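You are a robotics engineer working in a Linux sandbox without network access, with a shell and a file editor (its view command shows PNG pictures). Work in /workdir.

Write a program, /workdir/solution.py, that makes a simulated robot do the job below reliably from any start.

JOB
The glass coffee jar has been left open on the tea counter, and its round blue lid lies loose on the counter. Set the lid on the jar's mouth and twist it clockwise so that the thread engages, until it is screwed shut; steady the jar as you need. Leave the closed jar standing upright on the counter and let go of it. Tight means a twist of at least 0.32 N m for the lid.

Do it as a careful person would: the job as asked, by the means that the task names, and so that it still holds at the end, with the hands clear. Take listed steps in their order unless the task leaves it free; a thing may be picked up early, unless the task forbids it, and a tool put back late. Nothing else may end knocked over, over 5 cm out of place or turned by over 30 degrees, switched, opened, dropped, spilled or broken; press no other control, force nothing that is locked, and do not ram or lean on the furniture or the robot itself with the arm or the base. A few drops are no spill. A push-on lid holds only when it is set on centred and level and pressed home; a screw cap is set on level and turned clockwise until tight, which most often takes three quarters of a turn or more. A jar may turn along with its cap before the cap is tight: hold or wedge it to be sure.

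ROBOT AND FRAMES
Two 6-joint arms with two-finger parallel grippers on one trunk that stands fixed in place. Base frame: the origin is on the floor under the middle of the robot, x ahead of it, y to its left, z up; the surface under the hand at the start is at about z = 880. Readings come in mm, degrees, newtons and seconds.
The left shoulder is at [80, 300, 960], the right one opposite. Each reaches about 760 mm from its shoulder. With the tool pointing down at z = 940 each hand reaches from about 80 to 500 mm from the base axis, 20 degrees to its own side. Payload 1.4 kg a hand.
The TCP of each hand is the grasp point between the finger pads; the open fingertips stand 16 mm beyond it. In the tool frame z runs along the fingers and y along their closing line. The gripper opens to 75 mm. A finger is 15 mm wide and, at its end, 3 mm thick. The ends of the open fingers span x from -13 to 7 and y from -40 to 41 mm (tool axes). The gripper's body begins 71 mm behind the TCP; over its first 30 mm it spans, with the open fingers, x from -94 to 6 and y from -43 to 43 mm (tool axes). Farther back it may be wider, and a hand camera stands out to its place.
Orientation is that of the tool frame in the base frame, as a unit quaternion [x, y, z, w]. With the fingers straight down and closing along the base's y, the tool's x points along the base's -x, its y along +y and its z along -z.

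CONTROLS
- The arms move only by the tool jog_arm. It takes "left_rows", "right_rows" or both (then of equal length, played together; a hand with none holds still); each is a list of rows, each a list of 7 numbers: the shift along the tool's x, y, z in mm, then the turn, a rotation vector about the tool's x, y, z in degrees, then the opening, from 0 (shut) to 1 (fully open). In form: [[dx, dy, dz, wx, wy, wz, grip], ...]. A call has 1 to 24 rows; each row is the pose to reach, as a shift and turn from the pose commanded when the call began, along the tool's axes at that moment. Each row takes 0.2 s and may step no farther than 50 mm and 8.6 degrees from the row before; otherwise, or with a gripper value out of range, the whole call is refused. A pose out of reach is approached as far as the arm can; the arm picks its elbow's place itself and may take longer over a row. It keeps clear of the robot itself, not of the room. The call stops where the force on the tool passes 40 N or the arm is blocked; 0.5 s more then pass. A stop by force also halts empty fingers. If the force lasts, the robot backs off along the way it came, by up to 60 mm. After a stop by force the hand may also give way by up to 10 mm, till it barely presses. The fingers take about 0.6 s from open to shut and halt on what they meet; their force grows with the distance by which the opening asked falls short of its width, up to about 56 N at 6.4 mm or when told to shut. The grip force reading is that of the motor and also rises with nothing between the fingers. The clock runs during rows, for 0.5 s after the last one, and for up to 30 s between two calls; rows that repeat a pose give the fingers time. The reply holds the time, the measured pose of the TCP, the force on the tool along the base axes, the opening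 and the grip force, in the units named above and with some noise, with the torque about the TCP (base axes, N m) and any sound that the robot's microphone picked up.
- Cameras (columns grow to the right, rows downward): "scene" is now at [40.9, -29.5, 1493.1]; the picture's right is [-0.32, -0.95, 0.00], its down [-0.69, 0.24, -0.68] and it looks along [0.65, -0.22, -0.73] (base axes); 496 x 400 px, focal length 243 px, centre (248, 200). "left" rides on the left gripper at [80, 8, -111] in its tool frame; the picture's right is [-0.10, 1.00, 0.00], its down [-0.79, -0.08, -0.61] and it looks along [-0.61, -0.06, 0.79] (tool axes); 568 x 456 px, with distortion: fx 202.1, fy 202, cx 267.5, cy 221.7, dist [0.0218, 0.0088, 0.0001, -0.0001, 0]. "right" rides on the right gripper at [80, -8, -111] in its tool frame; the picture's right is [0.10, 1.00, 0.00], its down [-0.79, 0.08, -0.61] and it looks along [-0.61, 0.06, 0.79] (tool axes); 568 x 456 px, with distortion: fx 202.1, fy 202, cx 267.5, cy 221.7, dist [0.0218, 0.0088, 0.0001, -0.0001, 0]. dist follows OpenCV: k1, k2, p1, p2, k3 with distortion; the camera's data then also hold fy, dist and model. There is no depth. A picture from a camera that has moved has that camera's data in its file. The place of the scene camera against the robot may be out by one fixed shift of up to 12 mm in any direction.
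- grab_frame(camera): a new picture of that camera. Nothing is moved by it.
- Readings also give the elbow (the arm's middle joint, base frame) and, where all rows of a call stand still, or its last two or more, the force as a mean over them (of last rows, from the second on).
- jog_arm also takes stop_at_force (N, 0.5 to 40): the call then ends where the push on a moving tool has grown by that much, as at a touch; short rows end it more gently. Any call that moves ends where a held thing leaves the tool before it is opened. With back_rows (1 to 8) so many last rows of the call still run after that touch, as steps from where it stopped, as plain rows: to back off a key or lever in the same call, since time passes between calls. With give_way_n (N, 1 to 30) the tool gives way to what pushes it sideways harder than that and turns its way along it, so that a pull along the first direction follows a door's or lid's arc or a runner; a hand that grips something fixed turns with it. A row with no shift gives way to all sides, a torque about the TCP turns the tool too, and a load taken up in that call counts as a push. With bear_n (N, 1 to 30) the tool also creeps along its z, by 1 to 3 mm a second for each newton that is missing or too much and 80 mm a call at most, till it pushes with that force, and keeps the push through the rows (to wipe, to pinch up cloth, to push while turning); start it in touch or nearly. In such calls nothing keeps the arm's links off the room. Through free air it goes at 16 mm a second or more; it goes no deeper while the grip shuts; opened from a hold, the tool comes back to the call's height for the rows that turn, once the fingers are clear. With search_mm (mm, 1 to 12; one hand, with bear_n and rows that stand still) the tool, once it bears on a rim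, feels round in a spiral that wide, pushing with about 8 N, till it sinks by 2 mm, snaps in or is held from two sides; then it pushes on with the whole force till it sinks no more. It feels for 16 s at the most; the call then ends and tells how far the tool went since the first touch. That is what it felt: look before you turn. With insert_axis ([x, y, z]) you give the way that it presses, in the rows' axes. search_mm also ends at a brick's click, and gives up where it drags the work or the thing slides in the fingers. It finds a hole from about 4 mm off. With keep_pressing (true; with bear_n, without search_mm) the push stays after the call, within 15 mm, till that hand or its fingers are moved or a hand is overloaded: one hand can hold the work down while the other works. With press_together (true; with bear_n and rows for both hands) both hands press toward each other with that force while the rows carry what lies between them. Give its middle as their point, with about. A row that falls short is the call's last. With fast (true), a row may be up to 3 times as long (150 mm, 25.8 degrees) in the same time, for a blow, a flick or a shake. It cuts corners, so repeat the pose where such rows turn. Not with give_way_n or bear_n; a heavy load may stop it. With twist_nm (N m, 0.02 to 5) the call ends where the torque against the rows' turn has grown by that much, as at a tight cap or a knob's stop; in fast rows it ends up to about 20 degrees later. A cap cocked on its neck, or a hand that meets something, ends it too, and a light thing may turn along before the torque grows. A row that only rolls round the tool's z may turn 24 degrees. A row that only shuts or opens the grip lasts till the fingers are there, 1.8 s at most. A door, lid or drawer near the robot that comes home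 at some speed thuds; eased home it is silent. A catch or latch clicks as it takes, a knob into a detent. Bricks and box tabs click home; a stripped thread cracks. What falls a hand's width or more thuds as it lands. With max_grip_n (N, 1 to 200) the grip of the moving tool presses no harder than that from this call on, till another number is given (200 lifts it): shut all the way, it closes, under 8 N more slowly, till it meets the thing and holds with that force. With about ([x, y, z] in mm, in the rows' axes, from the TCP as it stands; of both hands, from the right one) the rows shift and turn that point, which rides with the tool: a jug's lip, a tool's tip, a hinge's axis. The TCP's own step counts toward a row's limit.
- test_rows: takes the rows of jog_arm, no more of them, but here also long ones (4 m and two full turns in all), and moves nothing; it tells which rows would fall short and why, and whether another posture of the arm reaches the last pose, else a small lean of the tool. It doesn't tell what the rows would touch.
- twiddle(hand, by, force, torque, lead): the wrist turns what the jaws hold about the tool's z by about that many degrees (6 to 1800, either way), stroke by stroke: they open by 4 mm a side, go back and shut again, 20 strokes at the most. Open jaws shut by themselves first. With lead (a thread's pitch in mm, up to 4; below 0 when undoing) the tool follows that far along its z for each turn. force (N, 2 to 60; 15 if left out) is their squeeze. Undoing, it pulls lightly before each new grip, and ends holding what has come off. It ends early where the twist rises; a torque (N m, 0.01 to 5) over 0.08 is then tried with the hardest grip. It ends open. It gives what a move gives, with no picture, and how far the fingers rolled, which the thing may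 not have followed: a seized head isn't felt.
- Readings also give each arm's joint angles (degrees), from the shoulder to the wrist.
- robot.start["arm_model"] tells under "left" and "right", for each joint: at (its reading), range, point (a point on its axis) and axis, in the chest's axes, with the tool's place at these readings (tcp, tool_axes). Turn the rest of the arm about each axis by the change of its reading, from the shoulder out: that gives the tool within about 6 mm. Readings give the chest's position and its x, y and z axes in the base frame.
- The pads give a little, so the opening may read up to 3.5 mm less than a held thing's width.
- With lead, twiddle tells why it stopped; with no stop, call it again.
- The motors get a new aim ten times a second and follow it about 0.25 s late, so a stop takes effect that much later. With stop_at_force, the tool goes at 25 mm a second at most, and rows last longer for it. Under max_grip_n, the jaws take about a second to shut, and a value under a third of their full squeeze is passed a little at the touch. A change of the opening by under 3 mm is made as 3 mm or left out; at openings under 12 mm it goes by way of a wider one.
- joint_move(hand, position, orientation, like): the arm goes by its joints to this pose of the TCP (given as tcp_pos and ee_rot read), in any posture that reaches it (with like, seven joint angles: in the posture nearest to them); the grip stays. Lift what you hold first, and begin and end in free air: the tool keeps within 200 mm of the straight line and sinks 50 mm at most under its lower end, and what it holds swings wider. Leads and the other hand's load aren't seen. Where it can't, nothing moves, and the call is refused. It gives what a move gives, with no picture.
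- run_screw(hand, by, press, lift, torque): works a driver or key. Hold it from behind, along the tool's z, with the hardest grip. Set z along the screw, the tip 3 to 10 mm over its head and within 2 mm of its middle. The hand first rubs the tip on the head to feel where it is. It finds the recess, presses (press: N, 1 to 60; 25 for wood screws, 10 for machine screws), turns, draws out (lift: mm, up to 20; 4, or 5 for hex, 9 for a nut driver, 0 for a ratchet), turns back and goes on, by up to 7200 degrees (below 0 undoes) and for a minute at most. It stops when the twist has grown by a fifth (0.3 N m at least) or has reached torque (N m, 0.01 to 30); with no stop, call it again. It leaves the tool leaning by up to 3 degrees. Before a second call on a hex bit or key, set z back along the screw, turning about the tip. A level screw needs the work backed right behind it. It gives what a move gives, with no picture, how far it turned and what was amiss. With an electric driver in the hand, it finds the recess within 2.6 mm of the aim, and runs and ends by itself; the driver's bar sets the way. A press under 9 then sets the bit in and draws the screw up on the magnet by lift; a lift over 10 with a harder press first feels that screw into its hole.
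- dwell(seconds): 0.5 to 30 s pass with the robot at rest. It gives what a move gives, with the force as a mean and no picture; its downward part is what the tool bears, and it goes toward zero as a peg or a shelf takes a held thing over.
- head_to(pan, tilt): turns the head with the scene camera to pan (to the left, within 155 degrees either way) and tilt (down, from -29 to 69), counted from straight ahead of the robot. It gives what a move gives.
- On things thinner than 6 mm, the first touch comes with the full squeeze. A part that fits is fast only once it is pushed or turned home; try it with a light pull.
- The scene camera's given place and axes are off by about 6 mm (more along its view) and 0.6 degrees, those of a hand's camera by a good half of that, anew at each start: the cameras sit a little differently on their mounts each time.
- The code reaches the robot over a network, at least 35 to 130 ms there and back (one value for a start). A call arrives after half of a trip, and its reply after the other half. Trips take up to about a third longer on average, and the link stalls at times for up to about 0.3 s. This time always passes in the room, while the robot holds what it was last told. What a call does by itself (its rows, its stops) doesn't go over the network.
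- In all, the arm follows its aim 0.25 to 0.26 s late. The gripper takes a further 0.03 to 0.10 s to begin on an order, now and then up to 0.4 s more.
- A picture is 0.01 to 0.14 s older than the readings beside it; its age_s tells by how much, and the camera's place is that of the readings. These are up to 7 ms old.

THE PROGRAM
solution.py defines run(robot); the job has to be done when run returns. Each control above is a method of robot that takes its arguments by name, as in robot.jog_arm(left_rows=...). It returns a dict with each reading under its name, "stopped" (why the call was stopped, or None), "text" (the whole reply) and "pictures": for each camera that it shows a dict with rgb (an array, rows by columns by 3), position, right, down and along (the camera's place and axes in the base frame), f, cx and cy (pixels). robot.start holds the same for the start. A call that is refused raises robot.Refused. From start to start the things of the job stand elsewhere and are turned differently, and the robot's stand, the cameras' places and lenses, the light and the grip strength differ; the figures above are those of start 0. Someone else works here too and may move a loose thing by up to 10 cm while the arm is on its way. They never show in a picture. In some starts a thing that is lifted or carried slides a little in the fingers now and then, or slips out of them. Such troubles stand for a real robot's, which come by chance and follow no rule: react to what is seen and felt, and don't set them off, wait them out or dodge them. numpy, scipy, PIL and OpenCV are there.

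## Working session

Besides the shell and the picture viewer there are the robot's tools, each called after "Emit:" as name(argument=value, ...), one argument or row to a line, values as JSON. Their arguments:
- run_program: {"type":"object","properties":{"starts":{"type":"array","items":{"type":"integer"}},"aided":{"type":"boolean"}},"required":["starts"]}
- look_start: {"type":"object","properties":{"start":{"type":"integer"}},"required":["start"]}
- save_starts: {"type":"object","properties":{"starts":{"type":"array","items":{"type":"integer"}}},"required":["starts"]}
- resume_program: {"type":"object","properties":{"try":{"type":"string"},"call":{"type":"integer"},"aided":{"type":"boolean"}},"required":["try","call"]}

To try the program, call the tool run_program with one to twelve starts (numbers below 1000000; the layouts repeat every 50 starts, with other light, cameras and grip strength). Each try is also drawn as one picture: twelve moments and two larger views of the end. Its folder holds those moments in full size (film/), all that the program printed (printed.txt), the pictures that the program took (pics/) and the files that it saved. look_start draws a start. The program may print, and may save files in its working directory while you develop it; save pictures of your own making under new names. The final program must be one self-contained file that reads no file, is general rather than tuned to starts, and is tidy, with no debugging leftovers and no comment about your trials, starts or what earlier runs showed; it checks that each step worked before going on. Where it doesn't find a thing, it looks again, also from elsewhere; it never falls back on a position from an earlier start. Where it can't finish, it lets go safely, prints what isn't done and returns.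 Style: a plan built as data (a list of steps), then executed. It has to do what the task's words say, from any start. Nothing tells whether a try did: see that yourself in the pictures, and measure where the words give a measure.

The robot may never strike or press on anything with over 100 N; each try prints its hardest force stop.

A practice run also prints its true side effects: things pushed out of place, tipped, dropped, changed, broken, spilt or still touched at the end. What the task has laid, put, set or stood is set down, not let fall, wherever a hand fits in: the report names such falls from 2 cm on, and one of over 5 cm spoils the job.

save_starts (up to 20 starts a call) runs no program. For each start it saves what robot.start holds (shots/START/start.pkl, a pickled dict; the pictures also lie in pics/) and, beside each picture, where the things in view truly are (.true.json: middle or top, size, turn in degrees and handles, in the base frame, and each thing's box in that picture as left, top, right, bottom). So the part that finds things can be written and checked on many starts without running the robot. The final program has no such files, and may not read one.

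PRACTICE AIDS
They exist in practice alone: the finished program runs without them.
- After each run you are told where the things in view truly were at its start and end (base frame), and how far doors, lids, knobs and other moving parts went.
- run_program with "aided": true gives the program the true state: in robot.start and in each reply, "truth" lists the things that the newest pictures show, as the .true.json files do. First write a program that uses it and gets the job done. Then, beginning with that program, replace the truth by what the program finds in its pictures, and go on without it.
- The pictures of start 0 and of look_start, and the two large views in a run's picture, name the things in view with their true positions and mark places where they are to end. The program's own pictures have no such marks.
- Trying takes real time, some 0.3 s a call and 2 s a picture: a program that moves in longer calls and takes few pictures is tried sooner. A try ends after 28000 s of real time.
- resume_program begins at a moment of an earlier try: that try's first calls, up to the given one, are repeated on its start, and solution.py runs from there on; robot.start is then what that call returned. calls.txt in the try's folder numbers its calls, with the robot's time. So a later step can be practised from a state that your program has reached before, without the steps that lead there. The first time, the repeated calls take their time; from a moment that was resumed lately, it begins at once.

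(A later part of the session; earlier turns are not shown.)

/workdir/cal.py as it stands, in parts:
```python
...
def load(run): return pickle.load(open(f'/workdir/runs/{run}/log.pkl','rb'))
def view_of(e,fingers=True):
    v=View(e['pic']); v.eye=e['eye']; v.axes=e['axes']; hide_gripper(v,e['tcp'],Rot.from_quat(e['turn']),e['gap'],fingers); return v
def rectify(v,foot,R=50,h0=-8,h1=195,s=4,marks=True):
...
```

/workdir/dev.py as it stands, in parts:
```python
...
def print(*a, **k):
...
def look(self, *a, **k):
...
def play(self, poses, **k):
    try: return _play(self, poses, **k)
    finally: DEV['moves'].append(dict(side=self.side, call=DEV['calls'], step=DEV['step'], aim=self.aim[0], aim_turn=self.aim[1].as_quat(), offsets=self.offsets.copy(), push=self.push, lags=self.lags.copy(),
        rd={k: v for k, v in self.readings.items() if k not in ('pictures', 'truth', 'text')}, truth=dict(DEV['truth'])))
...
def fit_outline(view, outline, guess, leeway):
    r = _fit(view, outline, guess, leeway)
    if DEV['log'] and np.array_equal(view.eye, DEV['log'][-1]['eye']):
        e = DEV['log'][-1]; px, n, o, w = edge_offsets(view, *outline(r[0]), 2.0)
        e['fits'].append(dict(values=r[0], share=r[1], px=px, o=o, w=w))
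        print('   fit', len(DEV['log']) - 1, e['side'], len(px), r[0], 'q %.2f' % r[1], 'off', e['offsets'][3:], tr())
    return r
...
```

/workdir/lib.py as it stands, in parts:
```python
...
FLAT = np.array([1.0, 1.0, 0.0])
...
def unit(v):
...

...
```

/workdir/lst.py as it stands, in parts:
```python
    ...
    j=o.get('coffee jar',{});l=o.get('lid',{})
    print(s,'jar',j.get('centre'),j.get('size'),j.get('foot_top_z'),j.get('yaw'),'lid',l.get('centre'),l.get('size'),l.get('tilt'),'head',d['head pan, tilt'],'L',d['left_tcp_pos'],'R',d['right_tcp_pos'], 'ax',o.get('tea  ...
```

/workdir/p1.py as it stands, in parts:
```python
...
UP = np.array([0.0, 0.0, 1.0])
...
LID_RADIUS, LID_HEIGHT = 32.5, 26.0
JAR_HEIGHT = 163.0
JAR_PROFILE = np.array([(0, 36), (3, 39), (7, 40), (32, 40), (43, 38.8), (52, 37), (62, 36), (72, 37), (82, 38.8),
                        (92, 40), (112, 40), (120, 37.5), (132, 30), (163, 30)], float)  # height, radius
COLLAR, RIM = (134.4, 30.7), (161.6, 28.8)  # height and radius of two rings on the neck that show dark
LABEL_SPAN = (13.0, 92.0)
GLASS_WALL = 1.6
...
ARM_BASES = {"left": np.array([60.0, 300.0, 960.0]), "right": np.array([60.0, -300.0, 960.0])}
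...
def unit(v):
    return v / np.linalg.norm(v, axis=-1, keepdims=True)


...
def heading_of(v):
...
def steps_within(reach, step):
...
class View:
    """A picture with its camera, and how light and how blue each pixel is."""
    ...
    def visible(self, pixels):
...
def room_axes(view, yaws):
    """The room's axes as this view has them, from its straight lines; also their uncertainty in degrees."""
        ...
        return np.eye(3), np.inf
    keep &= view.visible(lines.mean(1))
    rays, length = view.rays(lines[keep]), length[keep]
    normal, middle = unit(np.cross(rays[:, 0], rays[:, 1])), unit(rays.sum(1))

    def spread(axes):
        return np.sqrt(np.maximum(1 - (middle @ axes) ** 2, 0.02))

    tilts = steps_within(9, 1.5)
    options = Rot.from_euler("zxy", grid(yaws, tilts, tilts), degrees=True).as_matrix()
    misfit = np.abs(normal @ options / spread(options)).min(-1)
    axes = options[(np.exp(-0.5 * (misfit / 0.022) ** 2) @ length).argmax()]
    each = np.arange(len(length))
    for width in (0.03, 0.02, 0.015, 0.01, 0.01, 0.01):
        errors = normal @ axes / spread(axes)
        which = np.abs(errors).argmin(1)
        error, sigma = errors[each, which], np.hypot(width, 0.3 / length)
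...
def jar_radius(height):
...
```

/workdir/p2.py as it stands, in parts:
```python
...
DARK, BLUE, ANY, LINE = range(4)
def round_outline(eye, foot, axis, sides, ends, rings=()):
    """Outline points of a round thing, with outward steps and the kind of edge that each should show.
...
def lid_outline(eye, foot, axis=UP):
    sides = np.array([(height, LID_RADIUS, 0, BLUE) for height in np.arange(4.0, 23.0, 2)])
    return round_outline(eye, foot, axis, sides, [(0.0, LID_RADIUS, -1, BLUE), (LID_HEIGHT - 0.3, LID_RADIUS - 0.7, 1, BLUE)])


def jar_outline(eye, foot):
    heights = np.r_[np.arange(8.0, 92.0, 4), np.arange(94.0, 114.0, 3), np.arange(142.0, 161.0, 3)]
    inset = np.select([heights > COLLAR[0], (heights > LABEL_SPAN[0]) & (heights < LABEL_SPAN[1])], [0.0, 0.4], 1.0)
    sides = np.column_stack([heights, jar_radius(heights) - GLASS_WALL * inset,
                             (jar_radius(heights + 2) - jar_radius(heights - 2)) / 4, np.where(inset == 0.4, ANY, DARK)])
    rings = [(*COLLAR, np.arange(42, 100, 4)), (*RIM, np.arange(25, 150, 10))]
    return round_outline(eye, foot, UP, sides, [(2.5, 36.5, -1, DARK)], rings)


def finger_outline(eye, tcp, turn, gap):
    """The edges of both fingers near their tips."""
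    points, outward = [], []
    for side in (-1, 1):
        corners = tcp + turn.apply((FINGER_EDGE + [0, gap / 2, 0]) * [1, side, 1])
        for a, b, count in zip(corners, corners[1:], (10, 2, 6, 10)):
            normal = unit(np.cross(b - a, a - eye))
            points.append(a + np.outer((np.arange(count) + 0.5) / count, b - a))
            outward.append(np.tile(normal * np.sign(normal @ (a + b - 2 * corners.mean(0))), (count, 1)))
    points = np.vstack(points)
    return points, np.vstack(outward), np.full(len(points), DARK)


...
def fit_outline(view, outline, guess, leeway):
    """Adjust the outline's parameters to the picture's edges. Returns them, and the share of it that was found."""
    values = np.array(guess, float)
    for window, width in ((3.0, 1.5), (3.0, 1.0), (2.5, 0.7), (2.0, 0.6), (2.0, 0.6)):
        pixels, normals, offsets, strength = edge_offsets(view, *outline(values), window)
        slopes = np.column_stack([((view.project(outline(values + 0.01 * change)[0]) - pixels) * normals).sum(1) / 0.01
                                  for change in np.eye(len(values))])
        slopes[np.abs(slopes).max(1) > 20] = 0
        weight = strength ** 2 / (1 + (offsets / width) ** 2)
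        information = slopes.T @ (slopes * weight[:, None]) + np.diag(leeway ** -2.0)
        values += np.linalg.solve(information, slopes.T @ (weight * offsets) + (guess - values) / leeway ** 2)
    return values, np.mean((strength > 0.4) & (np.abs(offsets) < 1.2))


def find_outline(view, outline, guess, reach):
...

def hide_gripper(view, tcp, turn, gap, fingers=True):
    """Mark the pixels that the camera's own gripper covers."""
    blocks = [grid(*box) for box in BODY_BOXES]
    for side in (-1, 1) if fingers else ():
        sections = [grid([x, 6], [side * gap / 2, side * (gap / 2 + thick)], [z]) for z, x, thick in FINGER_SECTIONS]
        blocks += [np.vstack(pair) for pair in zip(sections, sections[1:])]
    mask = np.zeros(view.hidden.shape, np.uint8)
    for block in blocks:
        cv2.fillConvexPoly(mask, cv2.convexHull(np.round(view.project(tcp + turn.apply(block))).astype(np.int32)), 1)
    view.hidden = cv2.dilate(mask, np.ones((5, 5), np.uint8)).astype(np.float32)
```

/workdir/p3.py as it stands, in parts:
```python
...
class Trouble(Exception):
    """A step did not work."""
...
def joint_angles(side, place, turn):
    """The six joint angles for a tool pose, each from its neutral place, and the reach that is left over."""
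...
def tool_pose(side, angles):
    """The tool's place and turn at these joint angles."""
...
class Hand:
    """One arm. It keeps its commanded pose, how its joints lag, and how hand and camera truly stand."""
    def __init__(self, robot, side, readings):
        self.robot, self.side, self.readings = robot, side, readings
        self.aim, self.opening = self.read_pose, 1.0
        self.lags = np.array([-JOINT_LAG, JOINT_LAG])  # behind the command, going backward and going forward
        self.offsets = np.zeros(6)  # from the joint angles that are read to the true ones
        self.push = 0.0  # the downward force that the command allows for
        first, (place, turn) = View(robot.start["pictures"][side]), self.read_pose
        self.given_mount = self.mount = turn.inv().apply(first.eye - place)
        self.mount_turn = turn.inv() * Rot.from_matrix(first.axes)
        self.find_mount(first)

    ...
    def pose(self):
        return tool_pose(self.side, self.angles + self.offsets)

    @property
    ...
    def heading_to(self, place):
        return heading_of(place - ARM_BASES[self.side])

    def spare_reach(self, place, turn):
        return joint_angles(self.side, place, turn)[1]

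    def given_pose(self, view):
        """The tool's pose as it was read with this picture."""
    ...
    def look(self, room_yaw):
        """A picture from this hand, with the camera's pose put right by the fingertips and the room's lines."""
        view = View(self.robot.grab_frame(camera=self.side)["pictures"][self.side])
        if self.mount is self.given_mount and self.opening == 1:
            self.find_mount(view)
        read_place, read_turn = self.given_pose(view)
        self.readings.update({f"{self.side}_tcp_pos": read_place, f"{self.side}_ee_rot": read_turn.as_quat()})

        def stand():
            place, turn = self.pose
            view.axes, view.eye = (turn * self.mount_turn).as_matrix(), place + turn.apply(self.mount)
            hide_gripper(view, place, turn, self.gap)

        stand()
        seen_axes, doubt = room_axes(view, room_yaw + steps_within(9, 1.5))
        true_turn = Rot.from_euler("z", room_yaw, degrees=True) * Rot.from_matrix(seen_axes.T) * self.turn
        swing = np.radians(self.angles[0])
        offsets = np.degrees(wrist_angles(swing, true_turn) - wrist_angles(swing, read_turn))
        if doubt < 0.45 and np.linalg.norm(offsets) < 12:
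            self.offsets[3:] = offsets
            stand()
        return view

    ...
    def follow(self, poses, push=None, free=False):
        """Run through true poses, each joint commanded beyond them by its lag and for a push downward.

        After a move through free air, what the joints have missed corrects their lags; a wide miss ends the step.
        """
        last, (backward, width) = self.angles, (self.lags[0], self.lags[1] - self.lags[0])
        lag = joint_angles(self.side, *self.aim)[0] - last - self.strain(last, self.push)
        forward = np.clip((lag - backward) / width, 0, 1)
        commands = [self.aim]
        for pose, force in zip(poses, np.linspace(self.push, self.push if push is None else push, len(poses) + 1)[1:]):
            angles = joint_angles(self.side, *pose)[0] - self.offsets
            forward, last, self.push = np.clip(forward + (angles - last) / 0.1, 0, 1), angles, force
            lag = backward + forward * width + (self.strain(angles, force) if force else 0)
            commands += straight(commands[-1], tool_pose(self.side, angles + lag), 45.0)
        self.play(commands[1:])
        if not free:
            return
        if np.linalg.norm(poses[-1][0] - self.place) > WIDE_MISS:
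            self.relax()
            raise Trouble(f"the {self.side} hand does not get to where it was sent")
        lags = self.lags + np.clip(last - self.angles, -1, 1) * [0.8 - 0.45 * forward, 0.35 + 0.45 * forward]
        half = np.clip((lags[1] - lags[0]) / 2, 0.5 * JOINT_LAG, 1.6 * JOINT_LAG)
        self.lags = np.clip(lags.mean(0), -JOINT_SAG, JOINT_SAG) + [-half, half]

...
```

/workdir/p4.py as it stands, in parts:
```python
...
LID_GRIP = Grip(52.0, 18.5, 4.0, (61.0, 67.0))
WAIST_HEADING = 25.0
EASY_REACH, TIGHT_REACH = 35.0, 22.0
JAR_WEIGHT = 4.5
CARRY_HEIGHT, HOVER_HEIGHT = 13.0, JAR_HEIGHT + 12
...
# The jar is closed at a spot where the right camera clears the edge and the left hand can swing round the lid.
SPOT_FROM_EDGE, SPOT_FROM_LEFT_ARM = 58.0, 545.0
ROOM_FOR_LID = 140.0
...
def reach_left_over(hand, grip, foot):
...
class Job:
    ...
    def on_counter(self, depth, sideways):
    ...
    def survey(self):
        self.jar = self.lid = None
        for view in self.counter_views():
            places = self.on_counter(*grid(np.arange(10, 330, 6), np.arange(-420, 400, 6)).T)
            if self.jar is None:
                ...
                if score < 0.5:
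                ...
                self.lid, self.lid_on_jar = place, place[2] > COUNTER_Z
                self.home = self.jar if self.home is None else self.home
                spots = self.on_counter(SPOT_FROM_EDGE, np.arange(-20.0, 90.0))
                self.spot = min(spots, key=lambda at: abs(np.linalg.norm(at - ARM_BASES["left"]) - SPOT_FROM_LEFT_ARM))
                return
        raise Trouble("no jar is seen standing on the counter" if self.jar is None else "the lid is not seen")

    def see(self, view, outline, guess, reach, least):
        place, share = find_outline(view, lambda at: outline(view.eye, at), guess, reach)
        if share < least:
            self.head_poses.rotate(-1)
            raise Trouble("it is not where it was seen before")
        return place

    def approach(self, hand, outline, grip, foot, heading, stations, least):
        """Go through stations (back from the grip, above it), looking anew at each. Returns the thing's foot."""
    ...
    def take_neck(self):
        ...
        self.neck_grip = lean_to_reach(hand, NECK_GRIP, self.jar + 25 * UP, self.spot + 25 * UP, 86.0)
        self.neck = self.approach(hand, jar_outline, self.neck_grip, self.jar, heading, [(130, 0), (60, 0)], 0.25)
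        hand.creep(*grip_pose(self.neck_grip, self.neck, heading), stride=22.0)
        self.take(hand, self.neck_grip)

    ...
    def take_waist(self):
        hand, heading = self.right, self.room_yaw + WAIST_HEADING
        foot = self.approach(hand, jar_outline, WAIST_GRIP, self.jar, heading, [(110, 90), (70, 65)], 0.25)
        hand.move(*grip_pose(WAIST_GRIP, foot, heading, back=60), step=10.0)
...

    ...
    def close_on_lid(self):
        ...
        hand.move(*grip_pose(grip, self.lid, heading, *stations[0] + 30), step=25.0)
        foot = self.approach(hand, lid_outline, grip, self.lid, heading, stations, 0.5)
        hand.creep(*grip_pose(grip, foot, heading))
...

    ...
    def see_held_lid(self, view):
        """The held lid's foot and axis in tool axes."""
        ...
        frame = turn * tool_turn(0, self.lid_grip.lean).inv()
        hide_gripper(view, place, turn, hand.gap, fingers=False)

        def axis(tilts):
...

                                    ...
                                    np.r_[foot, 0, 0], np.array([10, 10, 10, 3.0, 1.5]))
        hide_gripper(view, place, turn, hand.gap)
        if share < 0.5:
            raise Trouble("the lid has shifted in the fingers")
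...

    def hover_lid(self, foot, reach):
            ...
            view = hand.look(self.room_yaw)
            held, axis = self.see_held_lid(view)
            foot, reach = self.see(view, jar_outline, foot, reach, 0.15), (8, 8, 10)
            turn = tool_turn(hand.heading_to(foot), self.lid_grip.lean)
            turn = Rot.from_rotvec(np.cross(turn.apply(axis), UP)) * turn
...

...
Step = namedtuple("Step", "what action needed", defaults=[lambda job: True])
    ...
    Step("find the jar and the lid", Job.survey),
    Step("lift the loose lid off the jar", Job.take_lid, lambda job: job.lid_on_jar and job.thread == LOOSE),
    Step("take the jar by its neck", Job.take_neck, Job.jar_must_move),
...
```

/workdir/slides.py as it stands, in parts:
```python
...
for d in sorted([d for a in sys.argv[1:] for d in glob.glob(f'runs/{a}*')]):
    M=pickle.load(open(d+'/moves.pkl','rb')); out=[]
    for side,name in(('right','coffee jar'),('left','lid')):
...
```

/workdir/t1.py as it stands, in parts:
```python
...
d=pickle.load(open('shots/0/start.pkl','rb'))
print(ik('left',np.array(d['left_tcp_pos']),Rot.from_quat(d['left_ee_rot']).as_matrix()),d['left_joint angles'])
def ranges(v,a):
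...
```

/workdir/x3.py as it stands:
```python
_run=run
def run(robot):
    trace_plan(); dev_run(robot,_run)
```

```bash
cd /workdir && python3 - <<'E'
import re
def sub(f,a,b,n=1):
    s=open(f).read(); assert s.count(a)>=1,(f,a); 
    if n==1: assert s.count(a)==1,(f,a,s.count(a))
    open(f,'w').write(s.replace(a,b))
sub('p1.py','return v / np.linalg.norm(v, axis=-1, keepdims=True)','return v / np.maximum(np.linalg.norm(v, axis=-1, keepdims=True), 1e-9)')
sub('p1.py','tilts = steps_within(9, 1.5)','tilts = steps_within(10.5, 1.5)')
sub('p1.py','JAR_HEIGHT = 163.0\n','JAR_HEIGHT = 163.0\nLID_SEAT = 140.5  # height of the tight lid\'s foot over the jar\'s\n')
sub('p2.py','''    return round_outline(eye, foot, axis, sides, [(0.0, LID_RADIUS, -1, BLUE), (LID_HEIGHT - 0.3, LID_RADIUS - 0.7, 1, BLUE)])
''','''    ends = [(0.0, LID_RADIUS, -1, BLUE), (LID_HEIGHT - 0.3, LID_RADIUS - 0.7, 1, BLUE)]
    return round_outline(eye, foot, axis, sides, ends)
''')
sub('p2.py','''    sides = np.column_stack([heights, jar_radius(heights) - GLASS_WALL * inset,
                             (jar_radius(heights + 2) - jar_radius(heights - 2)) / 4, np.where(inset == 0.4, ANY, DARK)])
''','''    slopes = (jar_radius(heights + 2) - jar_radius(heights - 2)) / 4
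    sides = np.column_stack([heights, jar_radius(heights) - GLASS_WALL * inset, slopes, np.where(labelled, ANY, DARK)])
''')
sub('p2.py','''    inset = np.select([heights > COLLAR[0], (heights > LABEL_SPAN[0]) & (heights < LABEL_SPAN[1])], [0.0, 0.4], 1.0)
''','''    labelled = (heights > LABEL_SPAN[0]) & (heights < LABEL_SPAN[1])
    inset = np.select([heights > COLLAR[0], labelled], [0.0, 0.4], 1.0)
''')
sub('p2.py','''def finger_outline(''','''def closed_jar_outline(eye, foot):
    jar = jar_outline(eye, foot)
    bare = jar[0][:, 2] < foot[2] + LID_SEAT
    return tuple(np.concatenate([of_jar[bare], of_lid])
                 for of_jar, of_lid in zip(jar, lid_outline(eye, foot + LID_SEAT * UP)))


def finger_outline(''')
sub('p2.py','''    """Adjust the outline's parameters to the picture's edges. Returns them, and the share of it that was found."""''',
'''    """Adjust the outline's parameters to the picture's edges. Returns them, and the found share of what is in view."""''')
sub('p2.py','''    return values, np.mean((strength > 0.4) & (np.abs(offsets) < 1.2))
''','''    in_view = view.visible(pixels - 2 * normals) & view.visible(pixels + 2 * normals)
    return values, np.mean((strength > 0.4) & (np.abs(offsets) < 1.2)) / max(in_view.mean(), 0.5)
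''')
sub('p2.py','''def hide_gripper(view, tcp, turn, gap, fingers=True):
    """Mark the pixels that the camera's own gripper covers."""''','''def gripper_mask(view, tcp, turn, gap, fingers):
    """The pixels that a gripper covers."""''')
sub('p2.py','''    view.hidden = cv2.dilate(''','''    return cv2.dilate(''')

sub('p3.py','''        self.offsets = np.zeros(6)  # from the joint angles that are read to the true ones
''','''        self.start_angles = self.angles
        self.offsets = np.zeros(6)  # from the joint angles that are read to the true ones
        self.shift = np.zeros(3)  # of the whole arm, so that the tool's place reads true at the start
''')
sub('p3.py','''        return tool_pose(self.side, self.angles + self.offsets)
''','''        place, turn = tool_pose(self.side, self.angles + self.offsets)
        return place + self.shift, turn
''')
sub('p3.py','''        return heading_of(place - ARM_BASES[self.side])

    def spare_reach(self, place, turn):
        return joint_angles(self.side, place, turn)[1]
''','''        return heading_of(place - self.shift - ARM_BASES[self.side])

    def spare_reach(self, place, turn):
        return joint_angles(self.side, place - self.shift, turn)[1]

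    def mask(self, view, fingers=True):
        return gripper_mask(view, *self.pose, self.gap, fingers)
''')
sub('p3.py','''            hide_gripper(view, place, turn, self.gap)
''','''            view.hidden = self.mask(view)
''')
sub('p3.py','''        seen_axes, doubt = room_axes(view, room_yaw + steps_within(9, 1.5))''','''        seen_axes, doubt = room_axes(view, room_yaw + steps_within(10.5, 1.5))''')
sub('p3.py','''        if doubt < 0.45 and np.linalg.norm(offsets) < 12:
            self.offsets[3:] = offsets
''','''        if doubt < 0.45 and np.linalg.norm(offsets) < 15:
            self.offsets[3:] = offsets
            self.shift = np.subtract(*(tool_pose(self.side, self.start_angles + by)[0] for by in (0, self.offsets)))
''')
sub('p3.py','''        for pose, force in zip(poses, np.linspace(self.push, self.push if push is None else push, len(poses) + 1)[1:]):
            angles = joint_angles(self.side, *pose)[0] - self.offsets
''','''        forces = np.linspace(self.push, self.push if push is None else push, len(poses) + 1)[1:]
        for (place, turn), force in zip(poses, forces):
            angles = joint_angles(self.side, place - self.shift, turn)[0] - self.offsets
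''')
sub('p4.py','''        hide_gripper(view, place, turn, hand.gap, fingers=False)
''','''        view.hidden = hand.mask(view, fingers=False)
''')
sub('p4.py','''        hide_gripper(view, place, turn, hand.gap)
        if share < 0.5:''','''        if share < 0.4:''')
sub('p4.py','''            held, axis = self.see_held_lid(view)
''','''            held, axis = self.see_held_lid(view)
            view.hidden = np.maximum(hand.mask(view), self.right.mask(view))
''')
sub('p4.py','''                self.home = self.jar if self.home is None else self.home
                spots = self.on_counter(SPOT_FROM_EDGE, np.arange(-20.0, 90.0))
                self.spot = min(spots, key=lambda at: abs(np.linalg.norm(at - ARM_BASES["left"]) - SPOT_FROM_LEFT_ARM))
                return
        raise Trouble("no jar is seen standing on the counter" if self.jar is None else "the lid is not seen")
''','''                return
        raise Trouble("no jar is seen standing on the counter" if self.jar is None else "the lid is not seen")

    def choose_spot(self):
        for hand in (self.left, self.right):
            hand.look(self.room_yaw)
        spots = self.on_counter(SPOT_FROM_EDGE, np.arange(-20.0, 90.0))
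        spare = np.array([reach_left_over(self.left, LID_GRIP, spot + HOVER_HEIGHT * UP) for spot in spots])
        self.home, self.spot = self.jar, spots[np.abs(spare - AMPLE_REACH).argmin()]
''')
sub('p4.py','SPOT_FROM_EDGE, SPOT_FROM_LEFT_ARM = 58.0, 545.0','SPOT_FROM_EDGE = 58.0')
sub('p4.py','EASY_REACH, TIGHT_REACH = 35.0, 22.0','AMPLE_REACH, EASY_REACH, TIGHT_REACH = 56.0, 35.0, 22.0  # what an arm has left to its full stretch')
sub('p4.py','''    Step("lift the loose lid off''','''    Step("choose a spot that both hands reach", Job.choose_spot, lambda job: job.spot is None),
    Step("lift the loose lid off''')
sub('p4.py','''        self.neck = self.approach(hand, jar_outline, self.neck_grip, self.jar, heading, [(130, 0), (60, 0)], 0.25)
''','''        outline = closed_jar_outline if self.closed else jar_outline
        self.neck = self.approach(hand, outline, self.neck_grip, self.jar, heading, [(130, 0), (60, 0)], 0.32)
''')
sub('p4.py','[(110, 90), (70, 65)], 0.25)','[(110, 90), (70, 65)], 0.32)')
sub('p4.py','heading, stations, 0.5)','heading, stations, 0.6)')
sub('cal.py',"hide_gripper(v,e['tcp'],Rot.from_quat(e['turn']),e['gap'],fingers); return v","v.hidden=gripper_mask(v,e['tcp'],Rot.from_quat(e['turn']),e['gap'],fingers); return v")
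sub('dev.py',"e['fits'].append(dict(values=r[0], share=r[1], px=px, o=o, w=w))","e['fits'].append(dict(values=r[0], share=r[1], px=px, o=o, w=w, hidden=np.packbits(view.hidden>0)))")
sub('dev.py',"offsets=self.offsets.copy(), push=self.push","offsets=self.offsets.copy(), shift=self.shift.copy(), push=self.push")
E
./mk.sh x3.py && python3 - <<'E'
from cal import *
import time
# finger mount share on all starts
class R: pass
for s in range(0,40):
    r=R(); r.start=pickle.load(open(f'shots/{s}/start.pkl','rb')); o=[]
    for side in('left','right'):
        h=Hand(r,side,dict(r.start)); v=View(r.start['pictures'][side]); p,t=h.given_pose(v)
        o.append(round(find_outline(v,lambda at: finger_outline(v.eye,at,t,h.gap),p,(13,13,20))[1],2))
    print(*o,end=' | ')
E
```

```text
0.86 1.0 | 0.89 0.84 | 1.0 1.0 | 1.0 0.98 | 0.98 1.0 | 1.0 0.98 | 1.0 1.0 | 0.95 1.0 | 1.0 1.0 | 0.91 0.8 | 0.98 0.95 | 1.0 1.0 | 1.0 1.0 | 0.91 0.84 | 1.0 1.0 | 0.91 0.84 | 1.0 1.0 | 0.89 0.95 | 1.0 0.98 | 0.95 1.0 | 1.0 1.0 | 1.0 1.0 | 0.89 0.93 | 1.0 1.0 | 1.0 1.0 | 0.95 0.95 | 0.91 0.98 | 1.0 1.0 | 0.88 0.89 | 1.0 0.91 | 0.89 0.91 | 0.95 1.0 | 0.89 0.88 | 0.88 1.0 | 1.0 0.98 | 0.91 0.95 | 0.93 1.0 | 0.91 0.84 | 0.98 1.0 | 0.95 1.0 | 
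```

Emit:
run_program(
  starts=[19,31,39],
  aided=true,
)

```text
start 19: the program ran to its end; ended at 222 s after 144 calls; force stops 0; side effects: none; picture: runs/026_start19/film.png
truly, at the start (base frame, mm): coffee jar middle [573.0, -142.0, 961.0], turned 150.0 degrees; lid middle [597.0, 126.0, 893.0], turned 5.0 degrees; microwave door middle [527.0, -626.0, 1021.0], turned to 0.0 degrees (shut 0.0, open 100.0); kettle switch middle [691.0, 618.0, 918.0], turned to 0.0 degrees (shut 0.0, open 14.0); tea counter drawer 1 middle [707.0, -45.0, 710.0], slid to 0.0 (shut 0.0, open 391.0)
truly, at the end (base frame, mm): coffee jar middle [577.0, -141.0, 961.0], turned 152.0 degrees; lid middle [577.0, -141.0, 1034.0], turned 67.0 degrees; microwave door middle [527.0, -626.0, 1021.0], turned to 0.0 degrees (shut 0.0, open 100.0)
truly, parts that move: microwave door turns from 0 (shut) to 100 (open) degrees: 0 at the start, 0 to 0 on the way, 0 at the end; kettle switch turns from 0 (shut) to 14 (open) degrees: 0 at the start, 0 to 0 on the way, 0 at the end; tea counter drawer 1 slides from 0 (shut) to 391 (open) mm: 0 at the start, 0 to 0 on the way, 0 at the end; tea counter drawer 2 slides from 0 (shut) to 391 (open) mm: -0 at the start, -0 to -0 on the way, -0 at the end
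Done: the lid is screwed tight and the jar stands on the counter.

start 31: the program ran to its end; ended at 466 s after 342 calls; force stops 0; side effects: none; picture: runs/026_start31/film.png
truly, at the start (base frame, mm): coffee jar middle [548.0, -144.0, 961.0], turned -121.0 degrees; lid middle [595.0, 46.0, 893.0], turned -4.0 degrees; tea counter drawer 1 middle [677.0, -141.0, 710.0], slid to 0.0 (shut 0.0, open 391.0); microwave door middle [407.0, -686.0, 1021.0], turned to 0.0 degrees (shut 0.0, open 100.0); kettle switch middle [765.0, 517.0, 918.0], turned to 0.0 degrees (shut 0.0, open 14.0)
truly, at the end (base frame, mm): coffee jar middle [567.0, 23.0, 961.0], turned -103.0 degrees; microwave door middle [407.0, -686.0, 1021.0], turned to 0.0 degrees (shut 0.0, open 100.0); lid middle [567.0, 23.0, 1034.0], turned 91.0 degrees
truly, parts that move: tea counter drawer 1 slides from 0 (shut) to 391 (open) mm: 0 at the start, 0 to 0 on the way, 0 at the end; microwave door turns from 0 (shut) to 100 (open) degrees: 0 at the start, 0 to 0 on the way, 0 at the end; kettle switch turns from 0 (shut) to 14 (open) degrees: 0 at the start, 0 to 0 on the way, 0 at the end; tea counter drawer 2 slides from 0 (shut) to 391 (open) mm: -0 at the start, -0 to -0 on the way, -0 at the end
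Could not set the lid on the jar's mouth: the lid does not go onto the mouth.
Could not set the lid on the jar's mouth: the lid does not go onto the mouth.
Done: the lid is screwed tight and the jar stands on the counter.

start 39: the program ran to its end; ended at 247 s after 164 calls; force stops 0; side effects: none; picture: runs/026_start39/film.png
truly, at the start (base frame, mm): coffee jar middle [500.0, -8.0, 961.0], turned -106.0 degrees; lid middle [568.0, 81.0, 893.0], turned -3.0 degrees; tea counter drawer 1 middle [653.0, -104.0, 710.0], slid to 0.0 (shut 0.0, open 391.0); microwave door middle [394.0, -654.0, 1021.0], turned to 0.0 degrees (shut 0.0, open 100.0); kettle switch middle [728.0, 556.0, 918.0], turned to 0.0 degrees (shut 0.0, open 14.0)
truly, at the end (base frame, mm): coffee jar middle [520.0, 8.0, 961.0], turned -100.0 degrees; microwave door middle [394.0, -654.0, 1021.0], turned to 0.0 degrees (shut 0.0, open 100.0); lid middle [520.0, 8.0, 1034.0], turned 86.0 degrees; microwave turntable middle [559.0, -672.0, 928.0], turned to 0.0 degrees (shut 0.0, open 90.0)
truly, parts that move: tea counter drawer 1 slides from 0 (shut) to 391 (open) mm: 0 at the start, 0 to 0 on the way, 0 at the end; microwave door turns from 0 (shut) to 100 (open) degrees: 0 at the start, 0 to 0 on the way, 0 at the end; kettle switch turns from 0 (shut) to 14 (open) degrees: 0 at the start, 0 to 0 on the way, 0 at the end; microwave turntable turns from 0 (shut) to 90 (open) degrees: 0 at the start, 0 to 0 on the way, 0 at the end; tea counter drawer 2 slides from 0 (shut) to 391 (open) mm: -0 at the start, -0 to -0 on the way, -0 at the end
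Could not move the jar away from the lid: stopped in row 2 (right hand): the held thing left the tool; the commanded pose is now the measured one.
Could not move the jar away from the lid: stopped in row 6 (right hand): the held thing left the tool; the commanded pose is now the measured one.
Done: the lid is screwed tight and the jar stands on the counter.
```

```bash
cd /workdir && python3 summ.py 026 && grep -n "STEP\|Could" runs/026_start31/trace.txt | head -40 && awk '/STEP take_waist/{f=1} f' runs/026_start31/trace.txt | grep -v "mv .* l .* c p1.5" | cut -c1-190 | head -50
```

```text
026_start19 OK t220 waist 73.7 pushed 1 looks 2 hooks 1 gapend 73.5 Tmax 0.56 seatz 1042 turned 274 (max 274) tilt 1 q tnJ 0.68 tlL 1.00 twJ 0.51 slL 0.94 slJ 0.58 tnJ 0.44
026_start31 OK t464 waist 74.1 pushed 4 looks 36 hooks 12 gapend 74.0 Tmax 0.47 seatz 1037 turned 263 (max 263) tilt 1 q tnJ 0.63 tlL 0.98 twJ 0.54 slL 0.82 slJ 0.33
       Could not set the lid on the jar's mouth: the lid does not go onto the mouth.
       Could not set the lid on the jar's mouth: the lid does not go onto the mouth.
026_start39 OK t245 waist 74.2 pushed 4 looks 2 hooks 1 gapend 74.2 Tmax 0.52 seatz 1037 turned 264 (max 265) tilt 0 q tnJ 0.55 tlL 1.00 twJ 0.50 slL 1.00 slJ 0.42
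       Could not move the jar away from the lid: stopped in row 2 (right hand): the held thing left the tool; the commanded pose is now the measured one.
       Could not move the jar away from the lid: stopped in row 6 (right hand): the held thing left the tool; the commanded pose is now the measured one.
1:STEP let_go
7:STEP survey
11:STEP choose_spot
13:STEP take_neck
22:STEP take_lid
35:STEP bring_jar
43:STEP take_waist
56:STEP seat_lid
138:Could not set the lid on the jar's mouth: the lid does not go onto the mouth.
139:STEP let_go
151:STEP survey
155:STEP take_lid
167:STEP take_waist
180:STEP seat_lid
256:Could not set the lid on the jar's mouth: the lid does not go onto the mouth.
257:STEP let_go
269:STEP survey
273:STEP take_lid
286:STEP take_waist
299:STEP seat_lid
332:STEP screw_lid
379:STEP let_go
387:STEP inspect
391:STEP let_go
395:STEP inspect
STEP take_waist
   mv 36 r 5 F p0.0 [ 439.6  -16.2 1033.4] h21 err [ 0.5 -0.5  3.4] 0.5 Mz 0.02 0.12 g 63.6 75.0 jar [555, 35, 961] y-101 t0 lid [582, 215, 902] y13 t0
   fit 7 right 141 [551.9  34.7 882.3] q 0.59 off [-0.8  0.9  1.4] jar [555, 35, 961] y-101 t0 lid [582, 215, 902] y13 t0
   mv 38 r 5 F p0.0 [ 480.4    7.3 1006.5] h21 err [ 0.4 -0.1 -0.8] 0.1 Mz 0.02 -0.09 g 63.6 75.0 jar [555, 35, 961] y-101 t0 lid [582, 215, 902] y13 t0
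   fit 8 right 141 [552.3  33.5 880.8] q 0.56 off [-0.8  1.   1.5] jar [555, 35, 961] y-101 t0 lid [582, 215, 902] y13 t0
   mv 40 r 7 F p0.0 [490.7   9.8 941.4] h21 err [ 1.1 -0.2  0.5] 0.3 Mz 0.06 -0.05 g 63.6 75.0 jar [555, 35, 961] y-101 t0 lid [582, 215, 902] y13 t0
   mv 41 r 2 F p0.0 [499.8  13.6 944.1] h21 err [0.4 0.3 3. ] 0.5 Mz 0.03 -0.03 g 63.6 75.0 jar [555, 35, 961] y-101 t0 lid [582, 215, 902] y13 t0
   mv 42 r 2 F p0.0 [508.1  17.1 942.9] h21 err [-0.   0.5  2.1] 0.6 Mz 0.04 -0.06 g 63.6 75.0 jar [555, 35, 961] y-101 t0 lid [582, 215, 902] y13 t0
   mv 43 r 3 F p0.0 [517.7  20.  942.7] h21 err [-0.1 -0.6  0.3] 0.2 Mz -0.01 -0.07 g 63.6 75.0 jar [555, 35, 961] y-101 t0 lid [582, 215, 902] y13 t0
   mv 44 r 3 F p0.0 [526.5  24.  941.4] h21 err [-0.5  0.1 -0.5] 0.5 Mz 0.01 -0.05 g 63.6 75.0 jar [555, 35, 961] y-101 t0 lid [582, 215, 902] y13 t0
   mv 45 r 3 F p0.0 [536.2  28.3 939.5] h21 err [ 0.1  0.7 -1.9] 0.2 Mz 0.03 -0.05 g 63.6 75.0 jar [555, 35, 961] y-101 t0 lid [581, 215, 902] y13 t0
   mv 46 r 3 F p0.0 [545.8  31.1 942.4] h21 err [0.2 0.1 1.6] 0.5 Mz 0.02 -0.02 g 63.6 75.0 jar [558, 36, 961] y-101 t0 lid [582, 215, 902] y13 t0
  done call 47 t 62.8 gaps 63.6 74.0 jar [558, 36, 961] y-101 t0 lid [581, 215, 902] y13 t0
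STEP seat_lid
   mv 48 l 10 F p0.0 [ 566.4  167.  1088.8] h-30 err [-2.4  1.5  1.5] 0.4 Mz 0.1 0.01 g 63.6 74.0 jar [558, 36, 961] y-101 t0 lid [564, 169, 1085] y-6 t0
   mv 49 l 7 F p0.0 [ 511.8   55.5 1089.3] h-31 err [ 3.  -1.5  2. ] 0.5 Mz 0.0 -0.08 g 63.6 74.0 jar [558, 36, 962] y-101 t0 lid [512, 56, 1084] y-7 t0
   fit 9 left 50 [ 515.    52.9 1069.4    0.2   -0.1] q 0.88 off [ 8.9 -0.  -0.8] jar [558, 36, 961] y-101 t0 lid [512, 56, 1084] y-7 t0
   fit 9 left 141 [562.1  33.1 878.3] q 0.57 off [ 8.9 -0.  -0.8] jar [558, 36, 961] y-101 t0 lid [512, 56, 1084] y-7 t0
   mv 51 l 9 F p0.0 [ 560.1   37.4 1073.2] h-30 err [-0.3  2.1  0.4] 0.3 Mz 0.06 -0.01 g 63.6 74.0 jar [558, 36, 961] y-101 t0 lid [553, 36, 1068] y-7 t0
   fit 10 left 50 [ 561.7   35.9 1053.8   -0.7   -0.2] q 0.96 off [ 8.9 -0.3 -0.7] jar [558, 36, 961] y-101 t0 lid [553, 36, 1068] y-7 t0
   fit 10 left 141 [565.6  36.2 879. ] q 0.44 off [ 8.9 -0.3 -0.7] jar [558, 36, 961] y-101 t0 lid [553, 36, 1068] y-7 t0
   mv 53 l 1 F p0.0 [ 561.9   38.  1073. ] h-30 err [-1.6 -0.4 -0.1] 0.4 Mz -0.07 -0.03 g 63.6 74.0 jar [558, 36, 961] y-101 t0 lid [554, 37, 1068] y-7 t1
   fit 11 left 50 [ 563.4   36.4 1052.9   -0.3   -0.2] q 0.96 off [ 9.  -0.5 -0.6] jar [558, 36, 961] y-101 t0 lid [554, 37, 1068] y-7 t1
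   fit 11 left 141 [566.2  36.2 878.8] q 0.42 off [ 9.  -0.5 -0.6] jar [558, 36, 961] y-101 t0 lid [554, 37, 1068] y-7 t1
   mv 55 l 1 F p0.0 [ 562.6   38.  1070.5] h-30 err [-1.3 -0.5 -2.5] 0.6 Mz -0.01 -0.02 g 63.6 74.0 jar [558, 36, 961] y-101 t0 lid [556, 36, 1064] y-6 t1
   fit 12 left 50 [ 564.9   36.3 1050.7   -0.3   -0.1] q 0.96 off [ 9.1 -0.5 -0.7] jar [558, 36, 961] y-101 t0 lid [556, 36, 1064] y-6 t1
   fit 12 left 141 [566.9  36.5 879.8] q 0.44 off [ 9.1 -0.5 -0.7] jar [558, 36, 961] y-101 t0 lid [556, 36, 1064] y-6 t1
   mv 57 l 1 F p0.0 [ 564.6   38.9 1070.1] h-30 err [-0.5  0.7 -3.9] 0.6 Mz 0.01 -0.05 g 63.6 74.0 jar [558, 36, 961] y-101 t0 lid [556, 36, 1066] y-6 t1
   fit 13 left 50 [ 566.9   37.2 1050.7   -0.2   -0.1] q 0.96 off [ 9.1 -0.4 -0.7] jar [558, 36, 961] y-101 t0 lid [556, 36, 1066] y-6 t1
   fit 13 left 141 [567.8  37.8 878.5] q 0.44 off [ 9.1 -0.4 -0.7] jar [558, 36, 961] y-101 t0 lid [556, 36, 1066] y-6 t1
   mv 59 l 1 F p0.0 [ 566.6   38.6 1074.2] h-29 err [ 1.3 -0.3  1.4] 0.6 Mz -0.01 -0.02 g 63.6 74.0 jar [558, 36, 961] y-101 t0 lid [560, 36, 1068] y-6 t0
   fit 14 left 50 [ 568.9   36.7 1055.5   -1.1   -0.3] q 0.94 off [ 9.  -0.5 -0.7] jar [558, 36, 961] y-101 t0 lid [560, 36, 1068] y-6 t0
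   fit 14 left 141 [567.2  36.5 879.3] q 0.47 off [ 9.  -0.5 -0.7] jar [558, 36, 961] y-101 t0 lid [560, 36, 1068] y-6 t0
   mv 61 l 1 F p0.0 [ 566.9   37.7 1076.9] h-30 err [1.5 0.6 3.7] 0.7 Mz 0.05 -0.03 g 63.6 74.0 jar [558, 36, 961] y-101 t0 lid [558, 36, 1073] y-6 t1
   mv 62 l 10 F p0.0 [ 555.7   40.4 1071.9] h-30 err [-0.7 -2.4  1.6] 0.5 Mz 0.04 -0.02 g 63.6 74.0 jar [558, 36, 961] y-101 t0 lid [556, 40, 1066] y-6 t10
   mv 63 l 5 c p0.0 [ 556.3   41.7 1065. ] h-30 err [-0.8 -1.1  4.7] 0.6 Mz 0.05 -0.05 g 63.6 74.0 jar [558, 36, 962] y-101 t0 lid [556, 41, 1060] y-6 t11
   mv 67 l 4 c p2.0 [ 566.3   35.4 1059.6] h-31 err [ 2.1 -1.7  8.5] 1.8 Mz -0.07 -0.07 g 63.6 74.0 jar [560, 32, 961] y-102 t0 lid [562, 36, 1056] y-7 t1
   mv 68 l 4 F p0.0 [ 566.1   36.7 1072.9] h-30 err [ 1.3 -0.6 -0.3] 0.1 Mz -0.04 0.04 g 63.6 74.0 jar [560, 32, 962] y-102 t0 lid [557, 36, 1068] y-6 t1
   fit 15 left 50 [ 567.9   35.2 1053.6   -0.4   -0.1] q 0.96 off [ 9.  -0.3 -0.7] jar [560, 32, 962] y-102 t0 lid [557, 36, 1068] y-6 t1
   fit 15 left 141 [570.6  32.  878.6] q 0.48 off [ 9.  -0.3 -0.7] jar [560, 32, 962] y-102 t0 lid [557, 36, 1068] y-6 t1
   mv 70 l 1 F p0.0 [ 569.5   33.  1075.4] h-30 err [1.1 0.  2.5] 0.4 Mz 0.01 0.0 g 63.6 74.0 jar [560, 32, 961] y-102 t0 lid [560, 32, 1071] y-6 t0
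   fit 16 left 50 [ 572.    31.2 1055.7   -0.2   -0.4] q 0.94 off [ 9.1 -0.3 -0.8] jar [560, 32, 961] y-102 t0 lid [560, 32, 1071] y-6 t0
   fit 16 left 141 [570.9  32.  878.6] q 0.40 off [ 9.1 -0.3 -0.8] jar [560, 32, 961] y-102 t0 lid [560, 32, 1071] y-6 t0
   mv 72 l 10 F p0.0 [ 559.4   40.  1068.2] h-30 err [-2.3  1.  -1.5] 0.5 Mz 0.02 0.0 g 63.6 74.0 jar [560, 32, 961] y-102 t0 lid [559, 40, 1063] y-6 t11
   mv 73 l 4 c p0.0 [ 561.9   37.1 1065.9] h-30 err [ 1.3 -0.3  6.2] 0.8 Mz 0.03 -0.08 g 63.6 74.0 jar [561, 31, 962] y-102 t0 lid [562, 38, 1062] y-6 t12
   mv 77 l 4 c p2.0 [ 570.2   33.7 1060.7] h-30 err [1.3 0.8 9.9] 1.8 Mz -0.04 0.03 g 63.6 74.0 jar [562, 30, 961] y-102 t0 lid [566, 35, 1057] y-6 t2
   mv 78 l 4 F p0.0 [ 568.8   35.2 1070.1] h-30 err [-0.6  1.4 -2.6] 0.5 Mz -0.01 0.02 g 63.6 74.0 jar [562, 30, 961] y-102 t0 lid [560, 34, 1066] y-7 t1
   fit 17 left 50 [ 571.    33.7 1050.1   -0.3   -0.2] q 0.96 off [ 9.2 -0.4 -0.7] jar [562, 30, 961] y-102 t0 lid [560, 34, 1066] y-7 t1
   fit 17 left 141 [571.6  30.  878.2] q 0.41 off [ 9.2 -0.4 -0.7] jar [562, 30, 961] y-102 t0 lid [560, 34, 1066] y-7 t1
   mv 80 l 1 F p0.0 [ 567.4   32.3 1071.3] h-30 err [-2.1 -0.3 -1.2] 0.4 Mz -0.03 -0.02 g 63.6 74.0 jar [562, 30, 961] y-102 t0 lid [559, 31, 1067] y-7 t1
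```

```bash
cd /workdir && cat > t32.py <<'E'
from cal import *
import glob,sys
rows=[]
for d in sorted(glob.glob('runs/02[0-9]*')+glob.glob('runs/03*'),key=lambda d:(int(d.split('start')[1]),d)):
    try: M=pickle.load(open(d+'/moves.pkl','rb')); G=load(d[5:])
    except Exception: continue
    se=[m for m in M if m['step']=='seat_lid' and m['truth']]
    out=[]
    for a,b in zip(se,se[1:]):
        if a['truth']['lid']['tilt']<4 and b['truth']['lid']['tilt']>8 and b['push']==0:
            def bel(m):
                q,sp=joint_angles('left',np.array(m['rd']['left_tcp_pos']),Rot.from_quat(m['rd']['left_ee_rot']))
                p,t=tool_pose('left',q+b['offsets']); return p,t,q,sp
            pa,ta,qa,sa=bel(a); pb,tb,qb,sb=bel(b)
            ah=unit(ta.apply(UP)*FLAT); held=ta.inv().apply(4*ah-5.5*UP); B=np.array([ah,np.cross(UP,ah),UP])
            dt=np.subtract(b['truth']['lid']['centre'],a['truth']['lid']['centre']); db=pb+tb.apply(held)-pa-ta.apply(held)
            rel=B@np.subtract(b['truth']['lid']['centre'],b['truth']['coffee jar']['centre'])
            out.append(np.r_[B@(dt-db),(B@db)[1],rel[1],sa,sb,b['offsets'][3:],(qb-qa)[[0,4,5]]])
            rows.append((d,out[-1]))
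    if out: print(d[5:].ljust(12),len(out),'hid',np.mean(out,0)[:3],'bel lat %.1f true rel lat %.1f'%tuple(np.mean(out,0)[3:5]),'spare %.0f %.0f'%tuple(np.mean(out,0)[5:7]),'off',np.mean(out,0)[7:10],'dq',np.mean(out,0)[10:])
pickle.dump(rows,open('my/tilt.pkl','wb'))
E
python3 t32.py
```

```text
020_start0   1 hid [-0.6 -2.3 -0.1] bel lat 0.6 true rel lat -1.0 spare 45 98 off [3.9 0.7 3. ] dq [ 0.3 -0.6 -0.4]
020_start1   1 hid [-0.3  0.6 -2.3] bel lat -0.7 true rel lat 0.4 spare 7 67 off [1.  1.9 1.2] dq [ 0.  -0.4  0.3]
020_start2   1 hid [-0.7  3.3 -2.2] bel lat -1.8 true rel lat 1.8 spare 49 104 off [ 2.6  1.4 -1.7] dq [-0.4  0.8 -0.7]
020_start3   1 hid [-0.4  0.3 -0.5] bel lat 0.2 true rel lat 1.4 spare 39 96 off [-1.7 -0.8 -0.1] dq [-0.   0.2  0.2]
021_start4   1 hid [-0.3  3.2 -2.1] bel lat 0.1 true rel lat 3.1 spare 61 125 off [2.  1.  5.3] dq [-0.1  0.1  0.5]
021_start5   1 hid [-0.8 -1.3 -2.2] bel lat -0.3 true rel lat -0.7 spare 18 82 off [ 1.5 -1.7 -2.5] dq [-0.2  0.4  0.5]
021_start6   1 hid [-0.5 -1.8 -1.4] bel lat 0.4 true rel lat -2.0 spare 45 109 off [1.  1.3 2.2] dq [ 0.3 -0.6 -0.4]
021_start8   1 hid [-0.3 -0.1 -1.7] bel lat -0.8 true rel lat -0.9 spare 25 84 off [ 0.4 -1.5 -0.1] dq [-0.1 -0.2  0.5]
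021_start9   1 hid [ 0.4 -1.4 -1.7] bel lat 2.2 true rel lat 1.3 spare 44 103 off [-2.6  1.9  1.6] dq [ 0.3 -0.3  0.3]
021_start10  1 hid [ 0.2  2.9 -1.7] bel lat -2.8 true rel lat 1.4 spare 33 89 off [ 1.7  1.6 -1.8] dq [-0.6  1.   0. ]
021_start11  1 hid [-0.  -1.1 -2.9] bel lat 0.0 true rel lat -1.0 spare 28 82 off [ 0.3  0.6 -2.7] dq [ 0.1 -0.2 -0.4]
021_start12  1 hid [-0.5  0.1 -0.8] bel lat 1.6 true rel lat 1.7 spare 57 118 off [2.2 1.8 1.9] dq [ 0.4 -0.8  0.3]
021_start13  1 hid [ 0.5  0.8 -0.9] bel lat 1.0 true rel lat 2.5 spare 26 87 off [-2.9  0.3  2.7] dq [ 0.   0.4 -0.3]
021_start14  1 hid [-0.9  1.6 -0.8] bel lat -1.0 true rel lat 1.0 spare 35 93 off [ 0.9 -0.3 -0.7] dq [-0.2  0.6 -0.2]
021_start15  1 hid [ 0.2 -2.  -1.2] bel lat 0.6 true rel lat -1.0 spare 62 121 off [ 1.2  0.  -2.2] dq [ 0.3 -0.6 -0.4]
022_start17  1 hid [ 0.3  1.6 -1.5] bel lat -1.0 true rel lat 0.4 spare 49 109 off [ 0.5 -1.8 -1.4] dq [-0.3  0.7 -0.3]
022_start18  1 hid [-0.6  0.2 -1.8] bel lat 0.3 true rel lat 0.0 spare 58 118 off [ 0.4 -0.3  0. ] dq [ 0.1 -0.1 -0.4]
025_start19  1 hid [-0.9 -0.4 -0.9] bel lat -1.0 true rel lat -1.8 spare 64 122 off [ 2.6 -0.5 -3.1] dq [-0.2  0.1 -0. ]
022_start20  1 hid [ 0.5  2.8 -1.9] bel lat -1.3 true rel lat 2.1 spare 53 112 off [-0.9  2.3  0.8] dq [-0.2  0.3  0.2]
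022_start21  4 hid [-1.4 -1.1 -3.4] bel lat 1.0 true rel lat 1.0 spare 5 35 off [-0.5  0.  -4.9] dq [ 0.2 -0.3 -0.2]
024_start21  1 hid [-1.1 -0.7  0.2] bel lat -0.2 true rel lat -0.0 spare 31 84 off [-0.2 -0.3 -4.5] dq [ 0.1 -0.4 -0.3]
022_start22  1 hid [-0.6  1.7 -0.7] bel lat 0.6 true rel lat 1.8 spare 60 120 off [ 1.2 -0.6 -0.9] dq [-0.3  0.9  0.3]
022_start23  1 hid [ 0.4  0.2 -0.6] bel lat 0.7 true rel lat 1.5 spare 52 112 off [ 0.6 -0.   1.3] dq [-0.   0.4 -0.4]
022_start24  1 hid [ 0.5  1.2 -2.6] bel lat -0.3 true rel lat 0.3 spare 57 116 off [-0.3  1.6  3. ] dq [ 0.2 -0.8  0.1]
022_start25  1 hid [ 0.1  0.8 -1.2] bel lat -0.3 true rel lat 1.8 spare 55 112 off [3.4 0.4 2.6] dq [-0.1  0.2 -0.1]
022_start26  1 hid [-0.2 -2.1 -1.2] bel lat 0.8 true rel lat -0.3 spare 25 81 off [ 2.3 -0.1  2. ] dq [ 0.3 -0.6  0.1]
022_start27  1 hid [-0.1 -1.6 -1. ] bel lat 1.6 true rel lat 0.4 spare 38 99 off [-4.7  0.7 -1.9] dq [ 0.2  0.1 -0.2]
025_start28  1 hid [ 0.4  0.  -0.4] bel lat -0.3 true rel lat -1.2 spare 38 97 off [-2.5  0.4 -2.2] dq [-0.3  0.6  0.4]
025_start29  1 hid [ 0.1 -0.6 -0.8] bel lat -1.4 true rel lat -1.2 spare 58 117 off [ 5.1  0.2 -0.6] dq [-0.2  0.   0.5]
025_start30  1 hid [ 0.1 -0.2  0.6] bel lat -0.1 true rel lat 2.3 spare 61 122 off [ 0.4  2.1 -1.3] dq [-0.1  0.2 -0.2]
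025_start31  2 hid [ 2.9  2.5 -1.5] bel lat -0.6 true rel lat 2.8 spare 56 117 off [ 9.  -0.2 -0.7] dq [-0.1 -0.1  0.4]
026_start31  12 hid [ 6.2  6.1 -1.6] bel lat -0.5 true rel lat 5.6 spare 41 99 off [ 9.1 -0.4 -0.7] dq [-0.1  0.2 -0. ]
025_start32  1 hid [-0.5 -0.8 -1.2] bel lat 0.4 true rel lat -0.3 spare 23 84 off [ 0.2  0.6 -4.7] dq [ 0.2 -0.4 -0.1]
024_start33  1 hid [-0.6  2.1 -1.6] bel lat -0.3 true rel lat 2.2 spare 26 94 off [0.4 0.6 0.1] dq [-0.2  0.6  0.6]
025_start34  1 hid [-0.5 -2.8 -1.6] bel lat 2.2 true rel lat -0.1 spare 57 110 off [ 2.2 -1.   1.6] dq [0.  0.6 0.3]
025_start35  1 hid [ 0.2  0.3 -2.1] bel lat 1.1 true rel lat 1.4 spare 48 104 off [0.2 1.5 2.1] dq [ 0.2 -0.1  0. ]
025_start36  1 hid [-1.4  1.3 -1.1] bel lat 1.8 true rel lat 2.6 spare 56 119 off [-0.2  0.6  2.6] dq [-0.   0.7 -0.2]
025_start37  1 hid [ 0.4 -1.5 -0.8] bel lat -0.8 true rel lat -0.0 spare 46 100 off [ 4.3 -1.   0.7] dq [-0.2  0.3 -0.3]
025_start38  1 hid [-0.2 -0.7 -1.4] bel lat -1.6 true rel lat -2.4 spare 63 121 off [0.9 1.7 0.3] dq [-0.3  0.2  0.5]
026_start39  1 hid [ 0.3  2.2 -2.5] bel lat -0.3 true rel lat 2.8 spare 50 109 off [3.  0.8 0.8] dq [-0.4  1.4 -0.4]
```

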